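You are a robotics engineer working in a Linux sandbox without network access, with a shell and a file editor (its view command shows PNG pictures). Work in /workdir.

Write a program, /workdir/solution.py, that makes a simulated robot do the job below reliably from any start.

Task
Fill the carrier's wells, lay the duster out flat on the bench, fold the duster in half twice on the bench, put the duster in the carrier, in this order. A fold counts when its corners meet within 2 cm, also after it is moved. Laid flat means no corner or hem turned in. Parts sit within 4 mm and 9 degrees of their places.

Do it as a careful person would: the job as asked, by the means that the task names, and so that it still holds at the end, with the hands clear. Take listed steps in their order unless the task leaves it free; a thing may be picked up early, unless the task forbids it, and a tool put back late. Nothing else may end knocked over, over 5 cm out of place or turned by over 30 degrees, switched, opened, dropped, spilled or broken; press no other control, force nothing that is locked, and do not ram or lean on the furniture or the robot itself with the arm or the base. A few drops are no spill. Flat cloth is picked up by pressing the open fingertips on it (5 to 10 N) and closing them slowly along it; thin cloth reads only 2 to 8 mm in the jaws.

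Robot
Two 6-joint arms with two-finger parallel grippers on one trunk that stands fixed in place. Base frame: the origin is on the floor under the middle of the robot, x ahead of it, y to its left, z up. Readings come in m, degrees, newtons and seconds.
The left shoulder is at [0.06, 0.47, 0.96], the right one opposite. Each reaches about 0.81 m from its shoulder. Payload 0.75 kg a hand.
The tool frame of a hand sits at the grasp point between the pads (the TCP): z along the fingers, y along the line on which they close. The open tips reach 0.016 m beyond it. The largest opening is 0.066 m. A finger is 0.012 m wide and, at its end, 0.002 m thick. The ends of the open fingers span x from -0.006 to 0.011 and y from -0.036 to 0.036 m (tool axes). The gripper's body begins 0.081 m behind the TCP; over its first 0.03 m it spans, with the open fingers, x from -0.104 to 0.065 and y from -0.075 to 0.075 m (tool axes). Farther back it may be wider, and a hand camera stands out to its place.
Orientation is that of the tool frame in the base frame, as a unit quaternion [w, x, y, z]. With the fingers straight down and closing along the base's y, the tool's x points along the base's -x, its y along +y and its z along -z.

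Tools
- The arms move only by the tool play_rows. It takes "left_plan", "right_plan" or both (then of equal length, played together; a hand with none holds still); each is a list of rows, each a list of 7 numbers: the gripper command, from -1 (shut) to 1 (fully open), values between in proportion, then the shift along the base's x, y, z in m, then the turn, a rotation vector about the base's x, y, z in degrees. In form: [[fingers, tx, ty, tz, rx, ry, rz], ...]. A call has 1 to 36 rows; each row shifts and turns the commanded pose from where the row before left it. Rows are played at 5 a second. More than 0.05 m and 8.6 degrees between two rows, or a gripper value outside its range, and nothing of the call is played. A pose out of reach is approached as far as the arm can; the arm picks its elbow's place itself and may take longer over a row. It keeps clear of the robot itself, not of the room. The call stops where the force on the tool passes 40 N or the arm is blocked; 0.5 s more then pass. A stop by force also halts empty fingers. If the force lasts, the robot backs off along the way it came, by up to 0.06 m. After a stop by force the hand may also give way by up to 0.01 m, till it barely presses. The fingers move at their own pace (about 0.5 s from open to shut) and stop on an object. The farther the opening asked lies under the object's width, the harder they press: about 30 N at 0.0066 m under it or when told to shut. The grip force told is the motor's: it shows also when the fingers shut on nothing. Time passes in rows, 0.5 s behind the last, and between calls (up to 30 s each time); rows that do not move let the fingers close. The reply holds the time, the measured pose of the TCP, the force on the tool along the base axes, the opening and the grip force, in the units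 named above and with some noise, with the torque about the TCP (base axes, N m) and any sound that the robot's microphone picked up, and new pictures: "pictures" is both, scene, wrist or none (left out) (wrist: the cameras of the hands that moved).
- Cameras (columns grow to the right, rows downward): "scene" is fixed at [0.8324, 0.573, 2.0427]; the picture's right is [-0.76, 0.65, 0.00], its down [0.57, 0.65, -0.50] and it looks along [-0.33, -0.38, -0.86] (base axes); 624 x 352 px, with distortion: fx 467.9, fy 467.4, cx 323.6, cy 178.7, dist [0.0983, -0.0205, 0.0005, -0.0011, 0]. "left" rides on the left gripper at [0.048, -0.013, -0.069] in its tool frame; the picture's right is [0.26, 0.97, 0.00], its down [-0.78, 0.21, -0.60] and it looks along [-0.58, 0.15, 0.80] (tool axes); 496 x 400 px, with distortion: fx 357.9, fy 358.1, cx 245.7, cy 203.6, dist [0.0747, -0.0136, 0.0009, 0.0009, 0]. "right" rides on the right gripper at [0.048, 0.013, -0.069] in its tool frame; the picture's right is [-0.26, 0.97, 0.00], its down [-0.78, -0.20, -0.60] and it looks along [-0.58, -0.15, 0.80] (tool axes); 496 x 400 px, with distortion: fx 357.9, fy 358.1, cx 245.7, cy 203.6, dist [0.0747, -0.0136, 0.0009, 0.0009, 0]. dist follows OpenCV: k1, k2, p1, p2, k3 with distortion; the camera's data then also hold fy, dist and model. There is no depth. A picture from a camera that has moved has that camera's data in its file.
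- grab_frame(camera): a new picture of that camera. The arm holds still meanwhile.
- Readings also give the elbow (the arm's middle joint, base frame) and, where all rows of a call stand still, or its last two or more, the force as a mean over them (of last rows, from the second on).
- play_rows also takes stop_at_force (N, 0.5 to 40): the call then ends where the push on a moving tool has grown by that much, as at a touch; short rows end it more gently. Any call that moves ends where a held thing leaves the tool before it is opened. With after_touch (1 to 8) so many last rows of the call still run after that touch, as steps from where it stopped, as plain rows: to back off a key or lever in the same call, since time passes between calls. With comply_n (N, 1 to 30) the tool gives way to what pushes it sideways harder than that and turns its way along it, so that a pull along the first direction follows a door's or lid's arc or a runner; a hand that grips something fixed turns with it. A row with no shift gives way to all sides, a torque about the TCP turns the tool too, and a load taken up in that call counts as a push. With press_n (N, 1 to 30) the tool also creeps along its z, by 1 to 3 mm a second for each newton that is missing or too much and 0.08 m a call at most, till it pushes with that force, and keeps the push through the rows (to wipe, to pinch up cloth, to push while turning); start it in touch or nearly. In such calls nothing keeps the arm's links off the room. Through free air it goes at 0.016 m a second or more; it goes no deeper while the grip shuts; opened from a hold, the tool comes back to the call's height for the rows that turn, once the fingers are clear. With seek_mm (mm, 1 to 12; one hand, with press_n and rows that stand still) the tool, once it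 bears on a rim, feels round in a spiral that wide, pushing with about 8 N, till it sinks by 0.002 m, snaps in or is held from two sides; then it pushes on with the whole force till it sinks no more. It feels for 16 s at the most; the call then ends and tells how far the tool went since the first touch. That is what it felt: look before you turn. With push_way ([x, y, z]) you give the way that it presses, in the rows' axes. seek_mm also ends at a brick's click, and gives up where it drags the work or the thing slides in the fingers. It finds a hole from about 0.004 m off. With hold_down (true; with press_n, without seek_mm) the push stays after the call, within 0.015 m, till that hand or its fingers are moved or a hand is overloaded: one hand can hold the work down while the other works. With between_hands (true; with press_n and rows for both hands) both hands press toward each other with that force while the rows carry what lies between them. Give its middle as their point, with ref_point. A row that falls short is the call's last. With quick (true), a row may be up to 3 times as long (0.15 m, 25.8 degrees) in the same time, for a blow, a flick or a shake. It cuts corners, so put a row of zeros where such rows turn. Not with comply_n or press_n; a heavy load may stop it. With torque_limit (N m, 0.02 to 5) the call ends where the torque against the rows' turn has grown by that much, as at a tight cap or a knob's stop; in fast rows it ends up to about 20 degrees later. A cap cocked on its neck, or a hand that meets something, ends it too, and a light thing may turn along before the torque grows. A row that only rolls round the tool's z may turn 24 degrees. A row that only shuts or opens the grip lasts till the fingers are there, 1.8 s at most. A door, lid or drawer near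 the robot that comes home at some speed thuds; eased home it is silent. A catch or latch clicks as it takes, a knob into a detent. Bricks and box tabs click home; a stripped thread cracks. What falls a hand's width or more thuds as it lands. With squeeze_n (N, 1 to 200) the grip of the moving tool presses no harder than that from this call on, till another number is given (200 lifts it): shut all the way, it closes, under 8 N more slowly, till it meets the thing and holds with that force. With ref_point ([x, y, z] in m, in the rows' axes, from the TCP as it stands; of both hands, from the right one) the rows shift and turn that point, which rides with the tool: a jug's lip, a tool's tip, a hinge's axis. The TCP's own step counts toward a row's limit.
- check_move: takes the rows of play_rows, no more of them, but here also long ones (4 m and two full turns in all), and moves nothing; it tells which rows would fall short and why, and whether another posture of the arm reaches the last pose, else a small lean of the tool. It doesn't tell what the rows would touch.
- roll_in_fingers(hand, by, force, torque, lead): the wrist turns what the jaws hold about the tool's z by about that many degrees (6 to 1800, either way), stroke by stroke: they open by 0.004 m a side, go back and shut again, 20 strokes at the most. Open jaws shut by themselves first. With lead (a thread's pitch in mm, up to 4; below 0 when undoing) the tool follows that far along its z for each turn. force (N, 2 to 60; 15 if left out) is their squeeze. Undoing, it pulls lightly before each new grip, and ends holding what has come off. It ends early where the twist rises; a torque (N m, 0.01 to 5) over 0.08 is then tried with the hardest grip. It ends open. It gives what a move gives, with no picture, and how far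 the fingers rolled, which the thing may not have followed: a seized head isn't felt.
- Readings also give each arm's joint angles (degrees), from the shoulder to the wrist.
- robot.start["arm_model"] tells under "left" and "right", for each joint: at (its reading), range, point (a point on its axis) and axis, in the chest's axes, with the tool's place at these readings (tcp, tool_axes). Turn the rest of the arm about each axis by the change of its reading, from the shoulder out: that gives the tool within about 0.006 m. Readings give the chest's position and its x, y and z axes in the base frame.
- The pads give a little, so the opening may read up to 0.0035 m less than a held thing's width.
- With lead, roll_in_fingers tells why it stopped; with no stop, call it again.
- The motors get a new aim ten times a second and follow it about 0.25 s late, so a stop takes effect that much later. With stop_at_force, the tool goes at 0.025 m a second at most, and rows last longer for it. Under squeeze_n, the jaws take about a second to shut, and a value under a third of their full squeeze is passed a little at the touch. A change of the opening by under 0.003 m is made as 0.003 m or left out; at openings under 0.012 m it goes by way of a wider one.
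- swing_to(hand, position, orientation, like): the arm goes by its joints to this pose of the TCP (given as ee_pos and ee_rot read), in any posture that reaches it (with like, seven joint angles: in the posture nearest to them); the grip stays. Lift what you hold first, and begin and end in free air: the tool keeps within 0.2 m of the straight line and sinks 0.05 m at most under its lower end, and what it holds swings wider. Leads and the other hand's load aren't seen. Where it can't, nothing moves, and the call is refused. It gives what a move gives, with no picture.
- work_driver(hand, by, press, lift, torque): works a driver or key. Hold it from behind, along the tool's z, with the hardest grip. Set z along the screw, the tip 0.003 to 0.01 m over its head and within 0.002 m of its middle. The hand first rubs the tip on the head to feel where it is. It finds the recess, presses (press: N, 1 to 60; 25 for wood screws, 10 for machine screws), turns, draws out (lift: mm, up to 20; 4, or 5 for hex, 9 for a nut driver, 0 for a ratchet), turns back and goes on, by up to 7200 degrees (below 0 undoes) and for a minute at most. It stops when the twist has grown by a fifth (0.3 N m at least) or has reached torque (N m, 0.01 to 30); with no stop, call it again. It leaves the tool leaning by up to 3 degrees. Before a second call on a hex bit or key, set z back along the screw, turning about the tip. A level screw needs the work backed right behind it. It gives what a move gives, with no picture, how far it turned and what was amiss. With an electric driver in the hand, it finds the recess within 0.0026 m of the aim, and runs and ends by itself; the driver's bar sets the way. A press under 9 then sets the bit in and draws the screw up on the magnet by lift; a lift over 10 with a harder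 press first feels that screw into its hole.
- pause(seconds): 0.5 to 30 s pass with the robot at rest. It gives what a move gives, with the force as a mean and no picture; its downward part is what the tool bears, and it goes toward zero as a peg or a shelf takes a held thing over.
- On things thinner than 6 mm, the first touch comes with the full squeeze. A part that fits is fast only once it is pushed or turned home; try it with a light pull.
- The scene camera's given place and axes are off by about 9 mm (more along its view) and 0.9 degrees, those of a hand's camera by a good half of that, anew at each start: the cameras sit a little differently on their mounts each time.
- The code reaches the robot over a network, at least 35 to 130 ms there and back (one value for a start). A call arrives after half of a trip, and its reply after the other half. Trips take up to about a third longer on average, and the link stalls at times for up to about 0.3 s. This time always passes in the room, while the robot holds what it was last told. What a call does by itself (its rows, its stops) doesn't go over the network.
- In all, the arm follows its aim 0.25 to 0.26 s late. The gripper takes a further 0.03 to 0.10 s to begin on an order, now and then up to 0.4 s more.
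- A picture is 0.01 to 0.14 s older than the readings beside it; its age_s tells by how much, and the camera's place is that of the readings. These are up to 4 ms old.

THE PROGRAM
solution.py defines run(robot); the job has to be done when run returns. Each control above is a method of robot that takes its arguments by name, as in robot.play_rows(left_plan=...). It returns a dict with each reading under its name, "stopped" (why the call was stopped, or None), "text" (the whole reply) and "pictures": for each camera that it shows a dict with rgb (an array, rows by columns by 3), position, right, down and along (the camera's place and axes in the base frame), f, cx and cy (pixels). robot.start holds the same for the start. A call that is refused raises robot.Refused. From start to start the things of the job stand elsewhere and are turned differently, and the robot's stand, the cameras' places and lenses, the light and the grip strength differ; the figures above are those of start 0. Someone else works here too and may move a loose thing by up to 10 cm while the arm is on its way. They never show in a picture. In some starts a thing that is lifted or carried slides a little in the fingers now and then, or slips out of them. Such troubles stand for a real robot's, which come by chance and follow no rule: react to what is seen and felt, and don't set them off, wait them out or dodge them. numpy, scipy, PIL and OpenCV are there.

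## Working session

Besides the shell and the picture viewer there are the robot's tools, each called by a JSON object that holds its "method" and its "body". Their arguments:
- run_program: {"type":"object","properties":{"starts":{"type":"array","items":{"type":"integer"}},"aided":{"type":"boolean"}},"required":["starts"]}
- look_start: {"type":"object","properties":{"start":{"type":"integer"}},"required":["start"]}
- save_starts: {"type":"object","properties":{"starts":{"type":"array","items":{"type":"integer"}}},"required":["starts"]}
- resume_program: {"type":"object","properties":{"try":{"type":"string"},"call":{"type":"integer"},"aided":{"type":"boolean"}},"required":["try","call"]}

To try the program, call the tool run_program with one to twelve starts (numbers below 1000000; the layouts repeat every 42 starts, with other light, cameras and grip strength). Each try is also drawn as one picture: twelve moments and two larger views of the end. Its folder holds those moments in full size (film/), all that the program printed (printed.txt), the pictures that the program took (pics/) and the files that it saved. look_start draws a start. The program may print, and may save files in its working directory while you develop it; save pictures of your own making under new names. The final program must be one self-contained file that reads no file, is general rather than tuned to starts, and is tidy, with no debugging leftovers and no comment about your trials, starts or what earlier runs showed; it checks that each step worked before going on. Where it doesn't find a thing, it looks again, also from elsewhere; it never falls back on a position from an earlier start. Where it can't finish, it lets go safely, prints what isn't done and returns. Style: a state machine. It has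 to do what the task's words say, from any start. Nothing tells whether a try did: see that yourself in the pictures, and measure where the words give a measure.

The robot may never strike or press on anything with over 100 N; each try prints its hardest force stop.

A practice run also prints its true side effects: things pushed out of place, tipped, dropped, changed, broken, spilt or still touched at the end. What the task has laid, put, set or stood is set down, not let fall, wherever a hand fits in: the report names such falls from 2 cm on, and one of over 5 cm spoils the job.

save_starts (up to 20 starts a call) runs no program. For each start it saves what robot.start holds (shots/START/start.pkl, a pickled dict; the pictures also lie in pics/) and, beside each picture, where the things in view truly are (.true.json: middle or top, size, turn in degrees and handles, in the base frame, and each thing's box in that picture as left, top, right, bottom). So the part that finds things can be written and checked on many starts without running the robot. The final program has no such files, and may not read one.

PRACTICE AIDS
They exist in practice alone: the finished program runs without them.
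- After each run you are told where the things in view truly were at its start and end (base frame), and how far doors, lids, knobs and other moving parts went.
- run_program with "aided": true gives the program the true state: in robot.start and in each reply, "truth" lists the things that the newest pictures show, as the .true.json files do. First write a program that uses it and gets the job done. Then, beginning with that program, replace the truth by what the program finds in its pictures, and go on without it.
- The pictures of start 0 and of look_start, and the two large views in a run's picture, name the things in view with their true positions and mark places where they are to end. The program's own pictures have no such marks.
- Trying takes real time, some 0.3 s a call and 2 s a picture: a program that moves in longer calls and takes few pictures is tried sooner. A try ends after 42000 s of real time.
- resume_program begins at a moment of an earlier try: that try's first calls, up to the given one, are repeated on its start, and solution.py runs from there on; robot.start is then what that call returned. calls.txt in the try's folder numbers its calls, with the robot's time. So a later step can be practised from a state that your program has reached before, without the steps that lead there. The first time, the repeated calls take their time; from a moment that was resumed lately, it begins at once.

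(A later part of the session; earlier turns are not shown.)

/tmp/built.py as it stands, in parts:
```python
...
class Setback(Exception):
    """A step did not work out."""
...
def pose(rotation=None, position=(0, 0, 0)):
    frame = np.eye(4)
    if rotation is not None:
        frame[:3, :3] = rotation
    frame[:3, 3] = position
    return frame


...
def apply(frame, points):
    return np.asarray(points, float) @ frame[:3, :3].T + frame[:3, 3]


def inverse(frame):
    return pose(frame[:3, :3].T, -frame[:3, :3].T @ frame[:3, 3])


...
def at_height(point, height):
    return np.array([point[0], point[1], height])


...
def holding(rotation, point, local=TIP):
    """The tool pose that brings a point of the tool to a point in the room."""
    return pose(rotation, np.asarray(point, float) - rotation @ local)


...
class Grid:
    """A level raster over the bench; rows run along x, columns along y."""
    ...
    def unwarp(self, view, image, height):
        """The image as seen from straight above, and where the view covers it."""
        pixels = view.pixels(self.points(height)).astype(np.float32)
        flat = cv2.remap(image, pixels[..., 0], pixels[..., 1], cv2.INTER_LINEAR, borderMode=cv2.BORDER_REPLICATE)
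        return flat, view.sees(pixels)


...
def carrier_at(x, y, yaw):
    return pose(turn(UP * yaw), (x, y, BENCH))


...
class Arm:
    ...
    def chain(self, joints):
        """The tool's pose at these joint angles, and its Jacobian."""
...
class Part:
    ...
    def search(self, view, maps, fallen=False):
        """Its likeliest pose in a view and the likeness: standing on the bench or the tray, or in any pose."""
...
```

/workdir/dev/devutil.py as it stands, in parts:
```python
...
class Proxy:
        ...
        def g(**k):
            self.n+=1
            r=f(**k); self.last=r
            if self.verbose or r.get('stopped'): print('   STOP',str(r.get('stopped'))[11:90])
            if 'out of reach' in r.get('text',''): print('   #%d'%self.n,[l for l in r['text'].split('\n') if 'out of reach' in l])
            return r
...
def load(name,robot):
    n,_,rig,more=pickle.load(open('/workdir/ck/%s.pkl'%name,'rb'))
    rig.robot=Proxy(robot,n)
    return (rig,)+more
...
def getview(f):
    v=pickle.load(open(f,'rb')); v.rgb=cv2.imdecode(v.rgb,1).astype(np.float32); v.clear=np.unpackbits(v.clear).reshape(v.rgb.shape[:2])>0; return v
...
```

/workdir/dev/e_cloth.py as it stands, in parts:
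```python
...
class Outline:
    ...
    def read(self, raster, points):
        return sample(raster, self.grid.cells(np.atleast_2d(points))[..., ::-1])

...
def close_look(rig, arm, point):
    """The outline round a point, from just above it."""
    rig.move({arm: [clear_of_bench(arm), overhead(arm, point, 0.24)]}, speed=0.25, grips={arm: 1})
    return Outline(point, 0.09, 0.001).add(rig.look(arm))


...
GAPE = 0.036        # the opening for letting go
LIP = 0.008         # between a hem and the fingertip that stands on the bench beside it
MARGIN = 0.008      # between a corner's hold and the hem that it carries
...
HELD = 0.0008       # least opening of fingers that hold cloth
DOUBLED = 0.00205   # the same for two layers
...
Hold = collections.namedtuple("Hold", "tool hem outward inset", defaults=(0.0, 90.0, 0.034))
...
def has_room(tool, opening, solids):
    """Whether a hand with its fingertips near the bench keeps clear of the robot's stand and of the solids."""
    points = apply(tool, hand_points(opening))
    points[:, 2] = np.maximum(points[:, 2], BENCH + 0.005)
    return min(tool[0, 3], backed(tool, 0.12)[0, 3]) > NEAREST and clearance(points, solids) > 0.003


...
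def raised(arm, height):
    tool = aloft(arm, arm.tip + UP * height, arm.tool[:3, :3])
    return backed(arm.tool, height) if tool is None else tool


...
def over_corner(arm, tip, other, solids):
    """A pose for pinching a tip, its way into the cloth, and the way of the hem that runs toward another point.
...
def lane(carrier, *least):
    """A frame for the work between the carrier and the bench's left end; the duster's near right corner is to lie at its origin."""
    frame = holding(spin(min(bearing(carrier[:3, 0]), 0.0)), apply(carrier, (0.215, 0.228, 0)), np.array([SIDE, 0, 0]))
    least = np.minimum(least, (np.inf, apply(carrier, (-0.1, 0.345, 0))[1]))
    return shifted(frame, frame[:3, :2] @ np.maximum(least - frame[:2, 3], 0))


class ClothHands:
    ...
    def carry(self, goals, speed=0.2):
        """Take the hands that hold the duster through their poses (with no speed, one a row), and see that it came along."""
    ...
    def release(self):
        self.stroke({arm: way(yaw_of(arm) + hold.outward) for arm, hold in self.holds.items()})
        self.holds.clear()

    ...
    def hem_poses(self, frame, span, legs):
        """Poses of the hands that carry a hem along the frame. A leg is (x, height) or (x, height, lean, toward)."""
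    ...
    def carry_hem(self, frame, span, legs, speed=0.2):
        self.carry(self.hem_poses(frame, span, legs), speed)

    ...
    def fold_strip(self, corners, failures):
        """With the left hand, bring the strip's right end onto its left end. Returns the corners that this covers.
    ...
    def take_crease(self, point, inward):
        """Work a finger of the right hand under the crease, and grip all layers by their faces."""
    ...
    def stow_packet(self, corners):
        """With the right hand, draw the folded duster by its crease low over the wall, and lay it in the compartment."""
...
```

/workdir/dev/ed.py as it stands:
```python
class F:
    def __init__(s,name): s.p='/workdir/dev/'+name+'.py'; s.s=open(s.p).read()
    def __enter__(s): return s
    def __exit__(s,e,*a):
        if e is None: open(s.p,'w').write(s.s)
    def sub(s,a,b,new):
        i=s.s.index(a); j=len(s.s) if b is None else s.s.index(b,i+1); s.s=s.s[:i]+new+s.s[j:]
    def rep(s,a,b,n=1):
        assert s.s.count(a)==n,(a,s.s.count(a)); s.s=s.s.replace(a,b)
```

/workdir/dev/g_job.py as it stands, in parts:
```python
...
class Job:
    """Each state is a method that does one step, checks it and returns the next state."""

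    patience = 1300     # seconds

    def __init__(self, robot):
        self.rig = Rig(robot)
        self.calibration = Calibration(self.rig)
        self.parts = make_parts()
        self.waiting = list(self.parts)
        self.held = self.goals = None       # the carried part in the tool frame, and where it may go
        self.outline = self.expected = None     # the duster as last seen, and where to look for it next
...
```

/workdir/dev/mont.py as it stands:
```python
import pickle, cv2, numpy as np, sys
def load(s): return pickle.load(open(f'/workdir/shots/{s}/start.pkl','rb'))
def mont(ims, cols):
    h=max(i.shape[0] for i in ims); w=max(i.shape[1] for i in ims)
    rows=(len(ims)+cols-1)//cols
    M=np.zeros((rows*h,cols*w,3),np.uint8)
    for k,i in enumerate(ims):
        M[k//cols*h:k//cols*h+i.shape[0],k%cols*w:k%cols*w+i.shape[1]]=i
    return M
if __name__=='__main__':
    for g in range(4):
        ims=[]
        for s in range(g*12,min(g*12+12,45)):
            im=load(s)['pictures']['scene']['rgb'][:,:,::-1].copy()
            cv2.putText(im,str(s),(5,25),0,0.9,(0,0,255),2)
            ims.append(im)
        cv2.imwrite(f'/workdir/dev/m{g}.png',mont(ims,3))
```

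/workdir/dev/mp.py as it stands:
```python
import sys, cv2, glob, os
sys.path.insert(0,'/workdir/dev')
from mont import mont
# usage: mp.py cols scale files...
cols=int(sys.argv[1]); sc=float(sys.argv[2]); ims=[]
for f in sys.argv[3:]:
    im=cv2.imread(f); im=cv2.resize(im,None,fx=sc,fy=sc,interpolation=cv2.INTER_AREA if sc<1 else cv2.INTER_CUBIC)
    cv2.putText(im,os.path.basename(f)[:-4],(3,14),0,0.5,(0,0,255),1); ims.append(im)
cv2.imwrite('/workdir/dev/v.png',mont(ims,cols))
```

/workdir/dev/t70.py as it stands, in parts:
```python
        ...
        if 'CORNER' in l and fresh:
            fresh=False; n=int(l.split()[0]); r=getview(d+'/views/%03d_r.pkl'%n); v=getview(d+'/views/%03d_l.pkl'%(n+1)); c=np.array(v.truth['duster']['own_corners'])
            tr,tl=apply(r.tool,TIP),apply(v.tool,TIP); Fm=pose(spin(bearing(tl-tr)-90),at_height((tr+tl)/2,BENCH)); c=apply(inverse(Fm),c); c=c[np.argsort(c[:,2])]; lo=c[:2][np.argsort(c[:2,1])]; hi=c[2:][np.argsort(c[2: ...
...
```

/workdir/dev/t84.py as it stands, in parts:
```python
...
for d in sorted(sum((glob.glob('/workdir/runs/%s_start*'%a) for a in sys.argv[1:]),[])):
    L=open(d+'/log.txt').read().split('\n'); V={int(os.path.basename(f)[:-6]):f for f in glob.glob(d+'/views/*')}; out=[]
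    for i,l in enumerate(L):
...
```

```bash
cd /workdir/dev; cat t90.py; python3 t90.py 219
```

```text
# built runs: raw pictures round every fold 2 (watch view, survey, corner close-ups)
import sys,glob,json,os,cv2,numpy as np
rows=[]
for d in sorted(glob.glob('/workdir/runs/%s_start*'%sys.argv[1])):
    P=[(int(os.path.basename(f).split('_')[0]),f,json.load(open(f[:-4]+'.json'))) for f in sorted(glob.glob(d+'/pics/*_[lr]*t.png'))]; P=sorted([p for p in P if p[0]>200],key=lambda p:p[0])
    for i in range(1,len(P)):
        a,b=P[i-2],P[i]
        if 'right' in a[1] and 'right' in b[1] and np.linalg.norm(np.subtract(a[2]['position'],b[2]['position']))<0.03 and a[2]['position'][2]>1.07 and b[0]-a[0]>5:
            row=[]; rest=P[i+1:i+6]; close=[k for k,p in enumerate(rest) if p[2]['position'][2]<1.03]
            for p in [b,rest[0]]+[rest[k] for k in close[:2]]:
                im=cv2.imread(p[1]); B,G,R=np.float32(im).transpose(2,0,1); m=((G-B)/(G+20)>0.4)&(G>0.66*R); high=p[2]['position'][2]>1.05
                c=np.argwhere(m).mean(0)[::-1] if high and m.any() else (246,140); s=170 if high else 150
                im=cv2.resize(cv2.getRectSubPix(im,(s,s),tuple(map(float,c)))[::-1,::-1],(200,200),interpolation=cv2.INTER_CUBIC); cv2.putText(im,'%s:%d'%(d[-3:],p[0]),(2,12),0,0.4,(0,0,255),1); row.append(im)
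            rows.append(np.hstack(row+[row[0]*0]*(4-len(row))))
rows=rows[:16]; rows+=[rows[0]*0]*(len(rows)%2); cv2.imwrite('v.png',np.vstack([np.hstack(rows[i:i+2]) for i in range(0,len(rows),2)]))Traceback (most recent call last):
  File "/workdir/dev/t90.py", line 10, in <module>
    for p in [b,rest[0]]+[rest[k] for k in close[:2]]:
                ~~~~^^^
IndexError: list index out of range
```

View /workdir/dev/v.png

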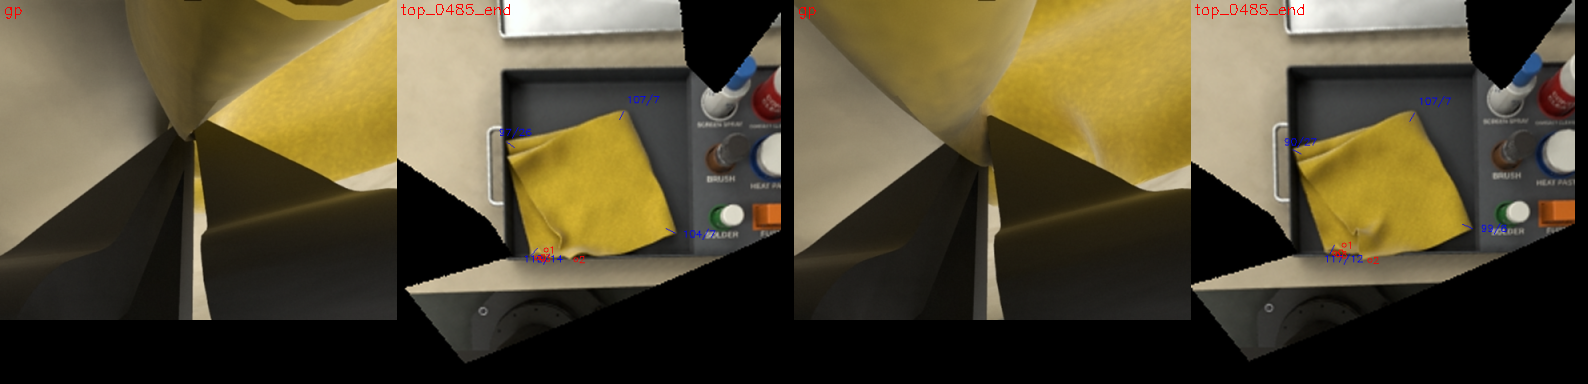

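```bash
cd /workdir/dev; cat > t95.py <<'EOF'
# strip's right end before each fold-2 pinch, and the right hand's view of the lifted end
from devjob import *
import glob,re
ims=[]
for d in sorted(glob.glob('/workdir/runs/%s_start*'%sys.argv[1])):
    L=open(d+'/log.txt').read().split('\n')
    for i,l in enumerate(L):
        if 'PINCH l' in l and 'EDGE' in L[i-1] and 'EDGE' in L[i-2]:
            n=int(L[i-2].split()[0]); w=l.split(' w ')[1].split()[0]; tip=np.array(re.search(r'tip \[(.*?)\]',l)[1].split(),float)
            v=getview(d+'/views/%03d_l.pkl'%n); g=Grid(tip[:2]+(-0.085,-0.065),tip[:2]+(0.115,0.035),0.0006); im=np.uint8(np.clip(g.unwarp(v,v.rgb,BENCH+0.003)[0][::-1,::-1,::-1],0,255)).copy()
            cv2.putText(im,'%s:%d w%s'%(d[-3:],n,w),(2,12),0,0.45,(0,0,255),1); ims.append(cv2.resize(im,(160,320)))
ims+=[ims[0]*0]*(-len(ims)%10); cv2.imwrite('v.png',np.vstack([np.hstack(ims[i:i+10]) for i in range(0,len(ims),10)]))
EOF
python3 t95.py 219
```

```text
(no output)
```

View /workdir/dev/v.png

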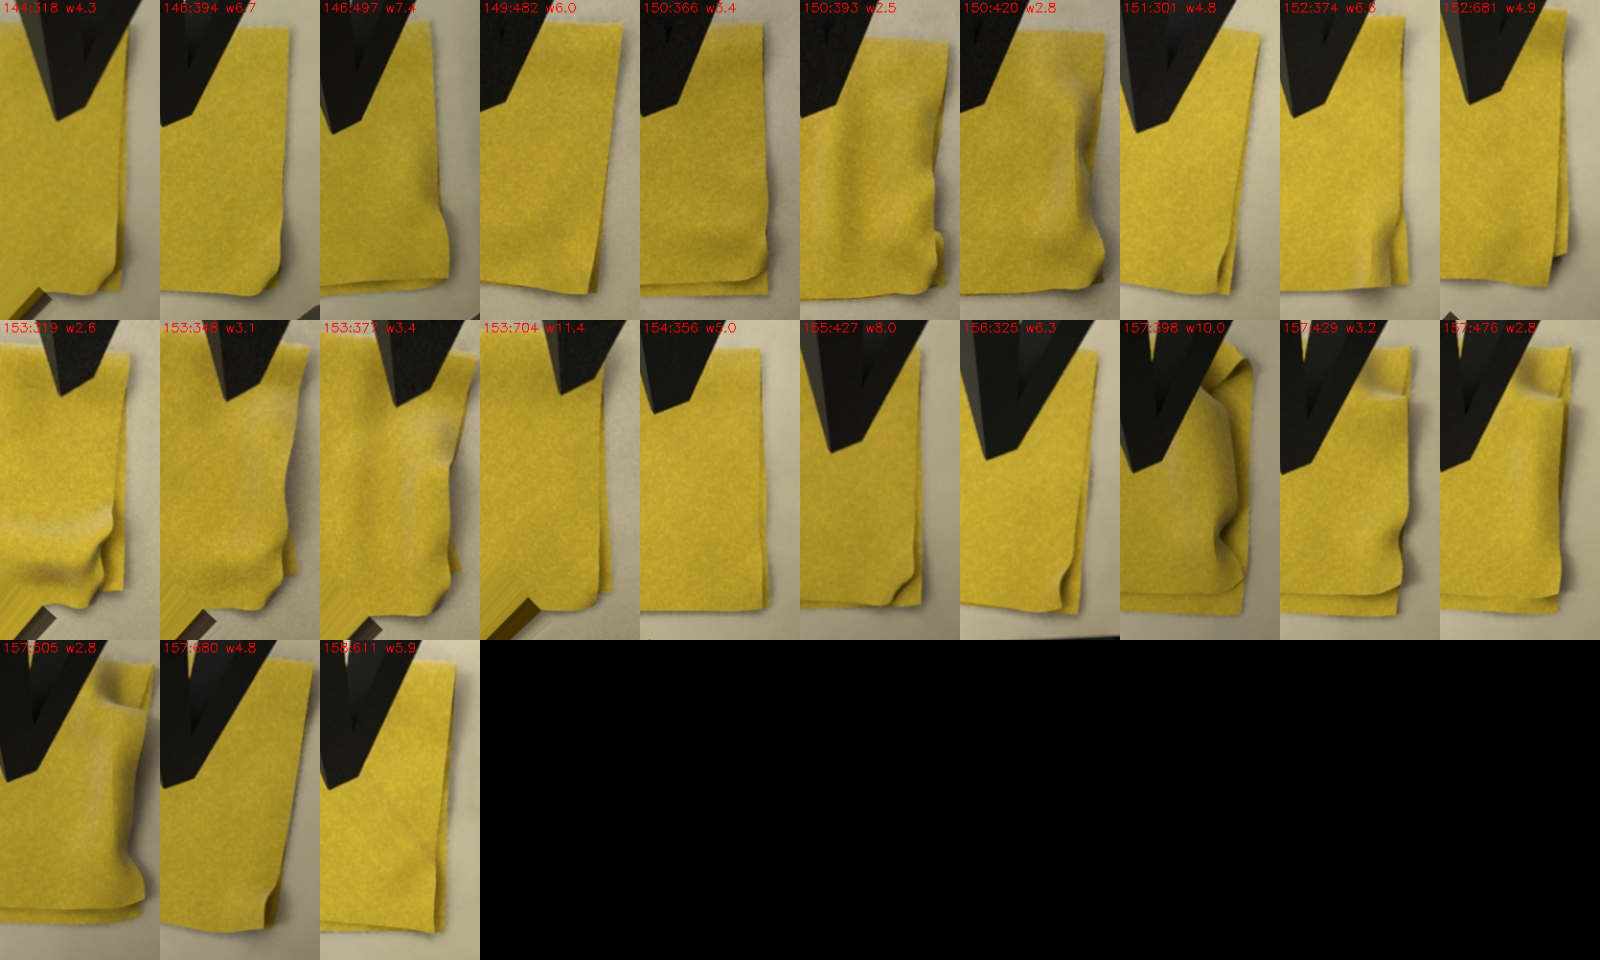

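```bash
cd /workdir/runs; awk '$1>=552 && $1<=682' 219_start150/log.txt | grep -v "carried\|HEMS" | cut -c1-200; echo ----; awk '$1>=248 && $1<=300' 219_start158/log.txt | cut -c1-170 | grep -v TRUE
```

```text
563    SHAPE area 0.1120 sides [336. 336. 334. 333.] corners [-26.  -8.   0.  -2.] strays [-13.  -2.  -2. -13.] [2. 6. 4. 2.] at [ 0.2348 -0.017 ]
563    TRUE open 1.0 top 0.76 pairs(01 12 23 30 02 13) [314. 307. 331. 336. 471. 439.] z [8. 1. 1. 1.]
563 STATE folds None open_duster t=920
563    CHOICE 2.4 (110, 89, None)
569 open_duster: the hand did not get to the duster
582    SHAPE area 0.1119 sides [337. 337. 333. 332.] corners [-25.  -8.   0.  -4.] strays [-14.  -2.  -2. -13.] [3. 5. 4. 4.] at [ 0.2339 -0.0154]
582    TRUE open 1.0 top 0.76 pairs(01 12 23 30 02 13) [314. 307. 331. 336. 471. 439.] z [8. 1. 1. 1.]
582 STATE folds None open_duster t=953
582    CHOICE 4.4 (102, 92, None)
587    SLID l t=964 tip [0.323 0.029 0.744] lean 0 str 0.84 F [-4.2  4.6  5. ] w 35.7 miss [ 4.  0. -4.] 
594    SHAPE area 0.1048 sides [296. 336. 342. 330.] corners [-22.  -7.   0. -11.] strays [-12.  -2.  -5. -11.] [4. 5. 3. 5.] at [ 0.2787 -0.019 ]
594    TRUE open 0.93 top 0.76 pairs(01 12 23 30 02 13) [308. 266. 330. 337. 466. 405.] z [6. 1. 1. 1.]
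594 STATE folds None open_duster t=974
594    CHOICE 4.4 (106, 89, None)
600 open_duster: the hand did not get to the duster
611    SHAPE area 0.1049 sides [298. 338. 340. 326.] corners [-22.  -8.  -0.  -9.] strays [-11.  -2.  -3. -10.] [5. 5. 3. 5.] at [ 0.2765 -0.0166]
611    TRUE open 0.93 top 0.76 pairs(01 12 23 30 02 13) [308. 266. 330. 337. 466. 405.] z [6. 1. 1. 1.]
611 STATE folds None open_duster t=1004
611    CHOICE 6.9 (106, 87, None)
620    PINCH r t=1021 tip [ 0.572 -0.036  0.76 ] lean 35 str 0.94 F [ 5.2  4.9 -3.3] w 1.5  
628    PINCH l t=1034 tip [0.598 0.262 0.765] lean 6 str 0.92 F [ 2.  -1.1 -4.2] w 1.2  
637    LAY span 0.279 release at 0.290 0.015
650    SHAPE area 0.1126 sides [336. 336. 336. 333.] corners [-11.  -3.   2.  -4.] strays [-2. -2. -2. -5.] [3. 4. 4. 3.] at [0.2505 0.0079]
650    TRUE open 1.0 top 0.757 pairs(01 12 23 30 02 13) [329. 328. 328. 334. 472. 462.] z [ 2.  1.  9. 17.]
650 STATE folds None open_duster t=1069
650    CHOICE 9.7 (93, 80, array([0.5682, 0.037 ]))
656    SLID l t=1079 tip [0.324 0.248 0.743] lean 0 str 0.57 F [-4.3  1.8  7.1] w 36.0 miss [ 1.  2. -3.] 
665    SHAPE area 0.1032 sides [340. 338. 278. 337.] corners [-24.  -3.   0.   3.] strays [-13.  -2.  -2. -13.] [3. 4. 5. 8.] at [0.2466 0.0085]
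665    TRUE open 0.93 top 0.773 pairs(01 12 23 30 02 13) [319. 323. 328. 287. 439. 450.] z [ 2.  1. 10. 17.]
665 STATE folds None open_duster t=1091
665    CHOICE inf None
671    PINCH l t=1104 tip [0.277 0.052 0.763] lean 1 str 0.78 F [ 1.6 -3.3 -3.7] w 2.5  
680    SHAPE area 0.0398 sides [284.  73. 296. 222.] corners [ -3. -13.  -4. -21.] strays [-14. -10. -15. -21.] [ 3.  4.  6. 16.] at [0.512  0.0501]
680    TRUE open 0.36 top 0.774 pairs(01 12 23 30 02 13) [247. 265.  96.  42.  57. 222.] z [ 1.  4. 13.  1.]
680 STATE folds None open_duster t=1123
680    CHOICE 1.2 (95, 92, None)
----
248    SHAPE area 0.0973 sides [312. 322. 287. 335.] corners [ -2.  -2. -24.  -7.] strays [-11. -15. -20.  -3.] [ 3. 12.  6.  3.] at [0.2984 0.0579]
248 STATE folds None open_duster t=397
248    CHOICE 1.3 (86, 93, None)
257    PINCH r t=416 tip [0.316 0.076 0.766] lean 15 str 0.95 F [ 0.8  1.5 -2.8] w 1.9  
265    PINCH l t=427 tip [0.328 0.362 0.766] lean 3 str 0.47 F [-0.1 -0.2 -3.6] w 0.9  
276    STOP row 4 (right hand): the held thing left the tool; the commanded pose is now the
277    GATHER  [-0.4  -0.21  2.2 ] [-0.74 -1.93 -0.01]
279    PINCH l t=452 tip [0.332 0.374 0.767] lean 3 str 0.48 F [-0.8  0.2 -4. ] w 1.2  
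280    carried r t=453 tip [0.314 0.074 0.822] lean 18 str 0.93 F [ 3.9  9.1 -3. ] w 0.0 miss [ 1.  2. 14.] 
280    carried l t=453 tip [0.333 0.374 0.836] lean 3 str 0.50 F [ 0.1  0.2 -2.8] w 1.2 miss [-0. -0.  1.] 
281    carried r t=455 tip [0.37  0.063 1.121] lean 45 str 0.93 F [-0.1  0.4 -1.8] w 0.0 miss [-5. -5. -1.] 
281    carried l t=455 tip [0.391 0.334 1.117] lean 1 str 0.86 F [-4.6  2.3 -3.3] w 1.2 miss [-4.  2.  3.] 
281    SWING span 0.279 reach 0.310
282    carried r t=456 tip [0.328 0.062 1.104] lean 40 str 0.92 F [5.  8.2 2.9] w 0.0 miss [ 7. -2.  1.] 
282    carried l t=456 tip [0.359 0.337 1.108] lean 0 str 0.81 F [ 5.3 -1.5  2.3] w 1.2 miss [-1.  1. -3.] 
284    carried r t=461 tip [0.514 0.041 0.88 ] lean 41 str 0.91 F [-1.8 -0.4  1.3] w 0.0 miss [0. 5. 0.] 
284    carried l t=461 tip [0.534 0.325 0.872] lean 1 str 0.85 F [ 7.7 -2.9 -0.3] w 1.2 miss [ 2. -1.  8.] 
285    carried r t=463 tip [0.382 0.054 0.822] lean 17 str 0.92 F [-3.9 -6.9  0.1] w 0.0 miss [3. 2. 3.] 
285    carried l t=463 tip [0.402 0.337 0.829] lean 1 str 0.62 F [ 6.  -1.6 -1.5] w 1.2 miss [ 5. -3. -4.] 
286    carried r t=464 tip [0.327 0.06  0.781] lean 25 str 0.84 F [ 4.9  6.8 -2.6] w 0.0 miss [-3.  2. -1.] 
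286    carried l t=464 tip [0.344 0.339 0.782] lean 25 str 0.48 F [1.6 0.1 2.6] w 0.9 miss [ 1.  1. -2.] 
287    carried r t=466 tip [0.301 0.057 0.756] lean 25 str 0.81 F [0.3 1.2 2.1] w 0.0 miss [ 2.  0. -2.] 
287    carried l t=466 tip [0.326 0.347 0.755] lean 25 str 0.45 F [ 1.  -0.6  2. ] w 0.9 miss [-0. -0. -1.] 
297    SHAPE area 0.0272 sides [224. 123. 311. 119.] corners [  4. -22. -15.  -0.] strays [-19. -16. -13.  -4.] [ 5.  4. 14.  4.] at [0.4174 0.2711]
297 STATE folds None open_duster t=484
297    CHOICE 4.9 (95, 93, array([0.6281, 0.3035]))
```

```bash
cd /workdir/runs; awk '$1>=374 && $1<=453' 219_start158/log.txt | cut -c1-150 | grep -v "TRUE\|SHAPE\|HEMS" | awk 'NR<8 || /LAY|:|STOP/ || (NR>18 && NR<32)'; echo ---; awk '$1>=414 && $1<=474' 219_start153/log.txt | cut -c1-150 | grep -v "TRUE\|SHAPE"; cd ../dev; python3 mp.py 8 0.66 ../runs/219_start153/near_04[1-9]*_tip.png ../runs/219_start153/near_05[0-4]*_tip.png ../runs/219_start150/near_05[69]*_tip.png ../runs/219_start158/near_02[5-7]*_tip.png
```

```text
374 STATE folds None open_duster t=636
374    CHOICE 3.2 (108, 98, None)
383    PINCH r t=653 tip [0.459 0.072 0.762] lean 30 str 0.94 F [ 5.   6.8 -3.6] w 2.5  
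384    #384 ['left hand out of reach, approached as far as the arm can: row 11 (row 11: the arm would meet the other arm; short by 0.014 m and 2.0 deg
386    #386 ['left hand out of reach, approached as far as the arm can: row 1 (row 1: the arm would meet the other arm; short by 0.002 m and 6.0 degre
387    #387 ['left hand out of reach, approached as far as the arm can: row 1 (row 1: the arm would meet the other arm; short by 0.008 m and 7.0 degre
388    #388 ['left hand out of reach, approached as far as the arm can: row 1 (row 1: the arm would meet the other arm; short by 0.009 m and 7.0 degre
388 open_duster: the hand did not get to the duster
422    carried l t=717 tip [0.388 0.269 1.115] lean 33 str 0.80 F [ 5.6 -1.1  1.6] w 1.5 miss [-1. -1. -1.] 
423    carried l t=718 tip [0.389 0.28  1.115] lean 33 str 0.80 F [ 4.9 -1.6  2.4] w 1.5 miss [ 1.  1. -0.] 
424    carried l t=719 tip [0.389 0.291 1.116] lean 33 str 0.80 F [ 4.4 -1.9  1.4] w 1.5 miss [ 1.  1. -0.] 
425    carried l t=720 tip [0.387 0.297 1.117] lean 33 str 0.80 F [ 5.7 -4.   2.2] w 1.9 miss [ 2.  5. -1.] 
426    carried r t=722 tip [0.231 0.068 1.123] lean 35 str 0.92 F [ 0.5  3.8 -2.4] w 2.5 miss [ 0.  1. -3.] 
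426    carried l t=722 tip [0.249 0.294 1.123] lean 15 str 0.72 F [ 2.7 -3.3  2.3] w 1.9 miss [-0. -4. -3.] 
429    carried r t=724 tip [0.229 0.066 1.01 ] lean 20 str 0.91 F [-2.3 -3.4 -2.3] w 2.5 miss [ 2.  2. -0.] 
429    carried l t=724 tip [0.247 0.29  1.011] lean 15 str 0.57 F [-0.2 -1.5  1.2] w 1.9 miss [ 1.  0. -1.] 
430    carried r t=727 tip [0.466 0.046 0.91 ] lean 35 str 0.91 F [-0.4  1.8  2.1] w 2.5 miss [-1.  4.  5.] 
430    carried l t=727 tip [0.479 0.273 0.908] lean 15 str 0.83 F [-5.9  0.7 -1.1] w 1.9 miss [ 3. -0.  7.] 
431    carried r t=728 tip [0.492 0.046 0.893] lean 37 str 0.93 F [-5.5 -5.   0.6] w 2.5 miss [3. 1. 7.] 
431    carried l t=728 tip [0.513 0.271 0.898] lean 15 str 0.88 F [-7.9  2.2 -0.3] w 1.9 miss [-1. -1.  2.] 
432    LAY span 0.223 release at 0.260 0.025
434 open_duster: a place is out of reach
443    LAY span 0.220 release at 0.260 0.025
444 recover: a place is out of reach
---
414 STATE folds None open_duster t=669
414    CHOICE 0.0 (98, 96, None)
423    PINCH r t=686 tip [0.455 0.066 0.763] lean 35 str 0.93 F [ 4.7  8.3 -4.1] w 2.6  
431    PINCH l t=700 tip [0.398 0.203 0.771] lean 40 str 0.54 F [ 1.7 -2.2 -3.4] w 0.0  
442    STOP row 5 (left hand): the force on the tool passed its limit at 44 N (the readings
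442    GATHER ts limit at 44 N (the readings are from after the stop); the commanded pose is now the measured one [-0.2 -0.5  0.3] [-0.9 -0.6  0.2]
444    PINCH l t=721 tip [0.398 0.21  0.772] lean 46 str 0.52 F [ 2.5 -2.3 -3.8] w 0.0  
456    PINCH l t=740 tip [0.398 0.199 0.77 ] lean 40 str 0.54 F [ 2.5 -2.7 -3.9] w 0.0  
460 open_duster: the fingers got no hold of the duster
474 STATE folds None open_duster t=770
474    CHOICE 6.7 (110, 108, None)
```

View /workdir/dev/v.png

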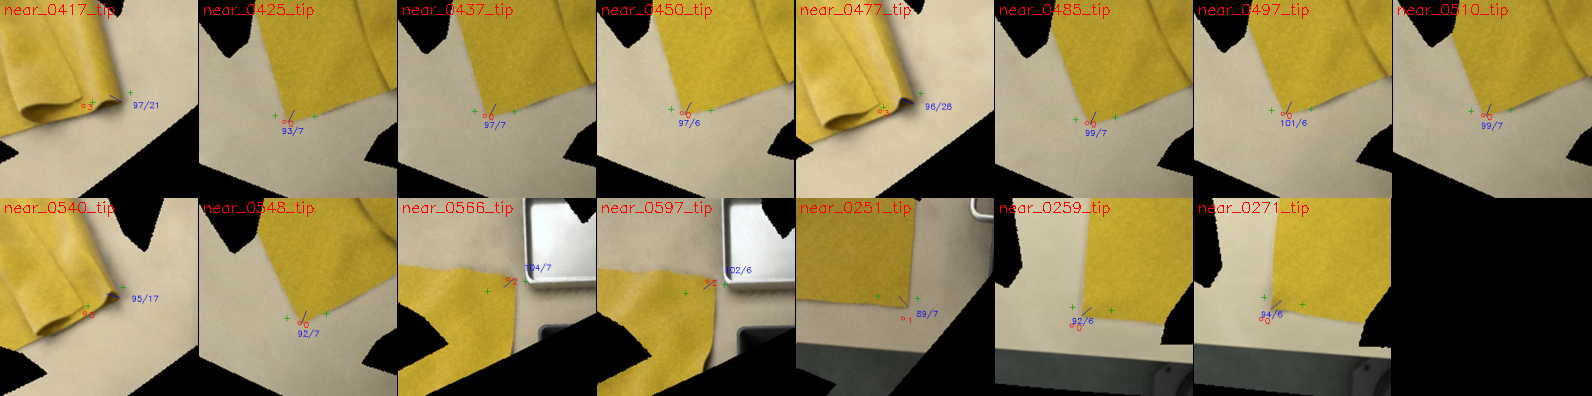

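```bash
cd /workdir/dev; cat > t96.py <<'EOF'
# decisions against truth
import sys,glob,re
for d in sorted(glob.glob('/workdir/runs/%s_start*'%sys.argv[1])):
    S=[]; last=None
    for l in open(d+'/log.txt'):
        if 'SHAPE' in l: S=[]; shape=l
        if 'SPREAD' in l: S.append(l.split()[-1])
        if 'TRUE open' in l: t=l
        if 'STATE' in l:
            a=float(shape.split()[3])/0.335**2; P=[int(float(x)) for x in re.search(r'\) \[(.*?)\]',t)[1].split()]; Z=re.search(r'z \[(.*?)\]',t)[1].replace('.','').split()
            kind='packet' if max(P)<60 else 'strip' if sorted(P)[1]<60 and .47<a<.56 else None
            row=(kind,l.split()[4])
            if kind and row!=last: print(d[-3:],l.split()[0],kind,'true',max(P) if kind=='packet' else sorted(P)[:2],'z',*Z,'seen',*S,l.split()[4])
            last=row
EOF
python3 t96.py 219 | sort -k3,3 -s; grep -n "def take_part" -B3 -A3 g_job.py | head; sed -n 1,60p b_sight.py | grep -n "class Part" -A30
```

```text
144 346 packet true 13 z 2 13 13 1 seen 14 16 stow_duster
144 378 packet true 13 z 7 16 17 5 seen 5 7 check_wells
146 418 packet true 20 z 1 14 18 1 seen 18 unfold_duster
146 523 packet true 13 z 1 12 3 2 seen 9 17 stow_duster
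146 557 packet true 12 z 5 16 8 6 seen 7 7 check_wells
149 508 packet true 17 z 1 17 2 2 seen 7 20 stow_duster
149 542 packet true 16 z 5 21 7 6 seen 4 2 check_wells
150 444 packet true 19 z 2 15 5 1 seen unfold_duster
151 329 packet true 12 z 3 4 8 1 seen 9 18 stow_duster
151 363 packet true 10 z 7 9 9 5 seen 5 11 check_wells
152 400 packet true 16 z 3 9 11 1 seen 9 21 stow_duster
152 430 packet true 18 z 9 13 13 5 seen unfold_duster
154 382 packet true 19 z 2 1 15 1 seen 10 18 stow_duster
154 418 packet true 17 z 7 6 15 5 seen 5 18 check_wells
155 453 packet true 19 z 7 15 19 1 seen 13 18 stow_duster
155 582 packet true 19 z 7 15 19 1 seen 15 0 unfold_duster
156 351 packet true 15 z 2 4 16 1 seen 9 12 stow_duster
156 385 packet true 7 z 7 9 12 5 seen 3 6 check_wells
157 704 packet true 24 z 2 6 21 1 seen 24 unfold_duster
158 639 packet true 12 z 4 9 10 13 seen 10 40 unfold_duster
144 316 strip true [4, 13] z 2 3 1 1 seen 11 0 fold_second
146 376 strip true [8, 9] z 4 3 1 1 seen 5 0 fold_second
146 495 strip true [6, 9] z 1 1 7 7 seen 7 0 fold_second
149 325 strip true [16, 17] z 7 3 7 1 seen 45 unfold_duster
149 480 strip true [11, 11] z 1 1 9 12 seen 6 5 fold_second
150 348 strip true [8, 18] z 6 4 3 1 seen 14 9 fold_second
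151 299 strip true [7, 13] z 11 6 6 1 seen 11 10 fold_second
152 356 strip true [7, 17] z 7 14 3 1 seen 20 0 fold_second
152 663 strip true [15, 24] z 5 16 1 11 seen 26 6 fold_second
153 317 strip true [15, 19] z 7 3 9 1 seen 28 0 fold_second
153 702 strip true [14, 16] z 16 1 1 1 seen 15 7 fold_second
154 354 strip true [6, 10] z 7 4 2 1 seen 5 5 fold_second
155 425 strip true [13, 22] z 10 3 7 1 seen 15 18 fold_second
156 323 strip true [13, 14] z 13 10 4 1 seen 12 21 fold_second
157 380 strip true [8, 22] z 5 4 1 1 seen 19 19 fold_second
157 550 strip true [6, 20] z 5 3 1 1 seen 20 7 unfold_duster
157 613 strip true [8, 20] z 3 12 2 10 seen 39 unfold_duster
157 678 strip true [1, 17] z 5 17 1 4 seen 9 0 fold_second
158 591 strip true [7, 9] z 5 13 5 1 seen 7 6 fold_second
132-        self.parts_seen = True
133-        return self.take_part
134-
135:    def take_part(self):
136-        rig, arm, part = self.rig, self.rig.right, self.waiting[0]
137-        if part.frame is None:
138-            raise Setback(f"the {part.name} is not found")
46:class Part:
47-    """A thing for one of the wells. Its frame sits in the middle of its foot, z along its height."""
48-
49-    def __init__(self, name, colour, hold, pieces):
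50-        self.name, self.colour, self.hold, self.pieces = name, colour, hold, pieces
51-        self.points = np.vstack(list(pieces.values()))
52-        self.height, self.radius = self.points[:, 2].max(), length(self.points[:, :2]).max()
53-        self.round = not WELLS[name][1][1]
54-        self.frame, self.fallen = None, False       # as it was last seen
55-        self.handled = False
56-
57-    @property
58-    def middle(self):
59-        return apply(self.frame, UP * self.height / 2)
60-
```

```bash
cd /workdir/dev; for f in e_cloth g_job c_parts; do cp $f.py old/${f}_c20.py; done; cat > /tmp/e.py <<'EOF'
from ed import F
with F('c_parts') as f:
    f.rep('''def clearance(points, solids):''','''def tray_solid(carrier, parts):
    """The tray, from the row of parts that stands on it."""
    middle = np.median([apply(inverse(carrier), part.middle) for part in parts], 0)
    return carrier @ pose(position=at_height(middle, 0)), np.array([0.05, 0.198, 0.006]), 0.0


def clearance(points, solids):''',1)
with F('e_cloth') as f:
    f.rep('''        tools.append(holding(rotation, point + (style.opening / 2 - LIP) * closing))''','''        tools.append(holding(rotation, point + (style.opening - LIP) / 2 * inward - LIP / 2 * closing))''',1)
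    f.rep('''def over_corner(arm, tip, other, solids):''','''def over_corner(arm, tip, other, solids, margin=MARGIN):''',1)
    f.rep('''tip.point + MARGIN * across, along''','''tip.point + margin * across, along''',1)
    f.rep('''        for _ in range(3):
            outline = close_look(self.rig, arm, tip.point + 0.02 * tip.inward)''','''        for margin in MARGIN + np.array([0, 0.002, 0.005]):
            outline = close_look(self.rig, arm, tip.point + 0.02 * tip.inward)''',1)
    f.rep('''over_corner(arm, tip, other, solids)
''','''over_corner(arm, tip, other, solids, margin)
''',1)
    f.rep('''        self.carry({arm: [raised(arm, 0.07)] for arm in self.holds})''','''        if self.right.width < HELD:
            raise Setback("the duster slipped out of the fingers")
        self.carry({arm: [raised(arm, 0.07)] for arm in self.holds})''',1)
    f.sub('''            last = self.hem_poses(frame, span, [(reach, height)])''','''        self.release()

    def swing_out''','''            legs = [(reach - 0.02, 0.09), (reach, height)]
            tools = itertools.chain(*self.hem_poses(frame, span, legs).values())
            if all(tool is not None and has_room(tool, GAPE, self.solids) for tool in tools):
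                break
        print('   LAY span %.3f release at %.3f %.3f' % (span, reach, height))  # DEV
        if reach < 0.285:       # too short to lay it flat: its near corners are to be taken next
            self.carry_hem(frame, span, [(0.235, 0.17)], speed=0.08)
        self.carry_hem(frame, span, legs, speed=0.15)
''')
    f.rep('''so that is tried for at first."""''','''so that is mostly asked for."""''',1)
    f.rep('''2 * DOUBLED if failures < 2 else DOUBLED''','''2 * DOUBLED if failures % 4 < 3 else DOUBLED''',1)
    f.rep('''    def take_crease(self, point, inward):''','''    def take_crease(self, point, inward, firmly):''',1)
    f.rep('''tools[0][2, 3] + 0.002))''','''tools[0][2, 3] + (-0.0035 if firmly else 0.002)))''',1)
    f.rep('''    def stow_packet(self, corners):''','''    def stow_packet(self, corners, failures):''',1)
    f.rep('''self.take_crease(point, inward)''','''self.take_crease(point, inward, firmly=failures > 0)''',1)
with F('g_job') as f:
    f.rep('''2: 0.012}''','''2: 0.02}''',1)
    f.rep('''self.hands.stow_packet(corners)''','''self.hands.stow_packet(corners, self.setbacks[self.stow_duster])''',1)
    f.rep('''            self.buried = self.hands.fold_strip(corners, self.setbacks[self.fold_second])''','''            self.strips, self.stalls = self.strips + 1, MOST_TRIES      # a pinch curls the hem, so a strip is tried only once
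            self.buried = self.hands.fold_strip(corners, self.strips - 1)''',1)
    f.rep('''        self.stalls = 0  ''','''        self.strips = 0         # tries at the second fold
        self.stalls = 0  ''',1)
    f.rep('''self.stalls < 7''','''self.stalls < MOST_TRIES''',1)
    f.rep('''self.setbacks[state] > 7''','''self.setbacks[state] > MOST_TRIES''',1)
    f.rep('''class Job:''','''MOST_TRIES = 7       # at one step, in a row


class Job:''',1)
    f.rep('''        self.held = self.goals = None ''','''        self.tray = []          # as an obstacle, once the parts have been seen on it
        self.held = self.goals = None ''',1)
    f.rep('''        self.waiting.sort(key=lambda part: part.frame is None)
''','''        self.waiting.sort(key=lambda part: part.frame is None)
        if not self.tray and self.waiting[0].frame is not None:
            self.tray = [tray_solid(self.carrier, [part for part in self.waiting if part.frame is not None])]
''',1)
    f.rep('''self.carrier, self.solids(None)''','''self.carrier, self.solids(None) + self.tray''',1)
with F('devjob') as f:
    f.rep("dict(stalls=0,","dict(stalls=0,strips=0,tray=[],",1)
    f.rep("job.carrier,job.solids(None);","job.carrier,job.solids(None)+job.tray;",1)
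EOF
PYTHONPATH=.:$PYTHONPATH python3 /tmp/e.py; grep -n "def lay_away" -A20 e_cloth.py
cat > /tmp/t.py <<'EOF'
from devjob import *
import glob,gzip,json
for d in sorted(glob.glob('/workdir/runs/219_start*')):
    f=sorted(glob.glob(d+'/ck/*'))[0]; rig,D=pickle.load(gzip.open(f)); h=D['hands']; C=D['calibration'].carrier
    T={}
    for v in sorted(glob.glob(d+'/views/0*'))[:30]: T.update(pickle.load(open(v,'rb')).truth)
    c,t=T['house-call carrier'],T['long steel tray']; rel=apply(inverse(carrier_at(*c['centre'][:2],np.radians(c['yaw']+90))),t['centre'])
    h.holds={rig.right:Hold(None,90,-90,0.028),rig.left:Hold(None,-90,90,0.028)}
    out=[]
    for solids in (h.solids,h.solids+[(C@pose(position=at_height(rel,0)),np.array([0.05,0.198,0.006]),0.0)]):
        frame=lane(C,0.28,-0.01)
        for reach,height in sorted(itertools.product(np.arange(0.32, 0.15, -0.01), np.arange(0.015, 0.05, 0.01)), key=lambda end: end[1] - 0.5 * end[0]):
            legs = [(reach - 0.02, 0.09), (reach, height)]
            if all(tool is not None and has_room(tool, GAPE, solids) for tool in itertools.chain(*h.hem_poses(frame, 0.279, legs).values())): break
        out+=[round(reach,3),round(height,3)]
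    print(d[-3:],rel[:2].round(3),apply(inverse(C)@frame,(0.29,0,0))[:2].round(3),frame[:2,3].round(3),*out)
EOF
PYTHONPATH=.:$PYTHONPATH python3 /tmp/t.py
```

```text
661:    def lay_away(self, span):
662-        """Lay the hanging duster out from the bench's edge on, and let go as far away as the right hand reaches."""
663-        frame = lane(self.carrier, 0.28, -0.01)
664-        self.draw_over_edge(frame, span)
665-        ends = itertools.product(np.arange(0.32, 0.15, -0.01), np.arange(0.015, 0.05, 0.01))
666-        for reach, height in sorted(ends, key=lambda end: end[1] - 0.5 * end[0]):
667-            legs = [(reach - 0.02, 0.09), (reach, height)]
668-            tools = itertools.chain(*self.hem_poses(frame, span, legs).values())
669-            if all(tool is not None and has_room(tool, GAPE, self.solids) for tool in tools):
670-                break
671-        print('   LAY span %.3f release at %.3f %.3f' % (span, reach, height))  # DEV
672-        if reach < 0.285:       # too short to lay it flat: its near corners are to be taken next
673-            self.carry_hem(frame, span, [(0.235, 0.17)], speed=0.08)
674-        self.carry_hem(frame, span, legs, speed=0.15)
675-        self.release()
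676-
677-    def swing_out(self, span):
678-        """Swing the hanging duster out, so that its far hem lands beyond the hands' reach, and draw it straight."""
679-        frame = lane(self.carrier, 0.275, -0.01)
680-        for reach in np.arange(0.31, 0.15, -0.01):
681-            if self.hem_poses(frame, span, [(reach + 0.005, 0.365)])[self.right][0] is not None:
144 [0.204 0.021] [0.196 0.253] [ 0.28 -0.01] 0.3 0.015 0.3 0.015
146 [0.188 0.014] [0.185 0.231] [0.28  0.033] 0.25 0.015 0.25 0.015
149 [ 0.191 -0.004] [0.17  0.228] [0.283 0.022] 0.3 0.025 0.3 0.025
150 [ 0.196 -0.008] [0.171 0.241] [ 0.28 -0.01] 0.3 0.015 0.3 0.015
151 [0.197 0.012] [0.194 0.273] [ 0.28 -0.01] 0.3 0.015 0.3 0.015
152 [0.194 0.003] [0.173 0.314] [ 0.296 -0.01 ] 0.28 0.015 0.28 0.015
153 [ 0.204 -0.013] [0.17  0.255] [ 0.281 -0.01 ] 0.32 0.025 0.32 0.025
154 [0.194 0.029] [0.17 0.25] [ 0.288 -0.01 ] 0.32 0.035 0.32 0.035
155 [ 0.201 -0.017] [0.176 0.25 ] [ 0.28 -0.01] 0.32 0.025 0.32 0.025
156 [ 0.195 -0.015] [0.171 0.244] [ 0.285 -0.01 ] 0.29 0.015 0.29 0.015
157 [0.188 0.027] [0.198 0.228] [0.28  0.007] 0.29 0.015 0.3 0.025
158 [0.199 0.025] [0.17  0.228] [0.293 0.036] 0.27 0.025 0.27 0.025
```

```bash
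cd /workdir/dev; sed -i 's/patience = 1300 /patience = 3600 /' g_job.py; grep -n "patience" g_job.py; python3 build.py; wc ../solution.py; grep -c DEV ../solution.py; cp ../solution.py old/built_c20a.py; cat replay.py | head -40
```

```text
12:    patience = 3600     # seconds
47:            if state == self.resume and (self.stuck or self.rig.reply["time"] > self.patience):
2521 lines
unbound set()
unused [] []
  2520  15832 131250 ../solution.py
0
import sys,glob,json,re
from devjob import *
from PIL import Image
def views_of(run,rig,first=0,last=9999):
    out=[]
    for f in sorted(glob.glob('/workdir/runs/%s/pics/*_[lr]*.png'%run),key=lambda f:int(os.path.basename(f).split('_')[0])):
        n,side=os.path.basename(f)[:-4].split('_'); n=int(n)
        if not first<=n<=last: continue
        d=json.load(open(f[:-4]+'.json')); d['rgb']=np.array(Image.open(f).convert('RGB')); arm=getattr(rig,side); v=View(d)
        told=v.told@inverse(arm.mount); j=arm.TYPICAL+np.radians([arm.toward(told[:3,3])*arm.axes[0][2],0,0,0,0,wrap(arm.toward(told[:3,3])-bearing(told[:3,1])+90)*arm.axes[0][2]])
        v.joints=arm.solve(told,j); v.tool=arm.tool_at(v.joints); v.pose=arm.camera_at(v); v.rgb=v.rgb*arm.balance; v.n=n; v.side=side; v.tip=apply(v.tool,TIP); hide_fingers(v,0.066); out.append(v)
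    return out
if __name__=='__main__':
    _,_,rig,more=pickle.load(open('/workdir/ck/filled_34.pkl','rb')); run=sys.argv[1]; os.chdir('/workdir/runs/'+run)
    class R: n=0
    rig.robot=R; rig.reply={}; o=None; last=-9; V=views_of(run,rig,190); T=dict((int(l.split()[0]),float(l.split()[1])) for l in open('calls.txt'))
    high=lambda v:v.eye[2]>BENCH+0.33
    for v,w in zip(V,V[1:]+[None]):
        if high(v):
            o=(o or Outline(np.array([0.45,0.1,0]),0.55)).add(v)
            if w is None or not high(w) or w.n>v.n+2:
                R.n=v.n; print(v.n,'t=0','area %.0f%%'%(o.area/0.11*100),end=''); k=o.folds(); draw(rig,o,str(k)); o=None
```

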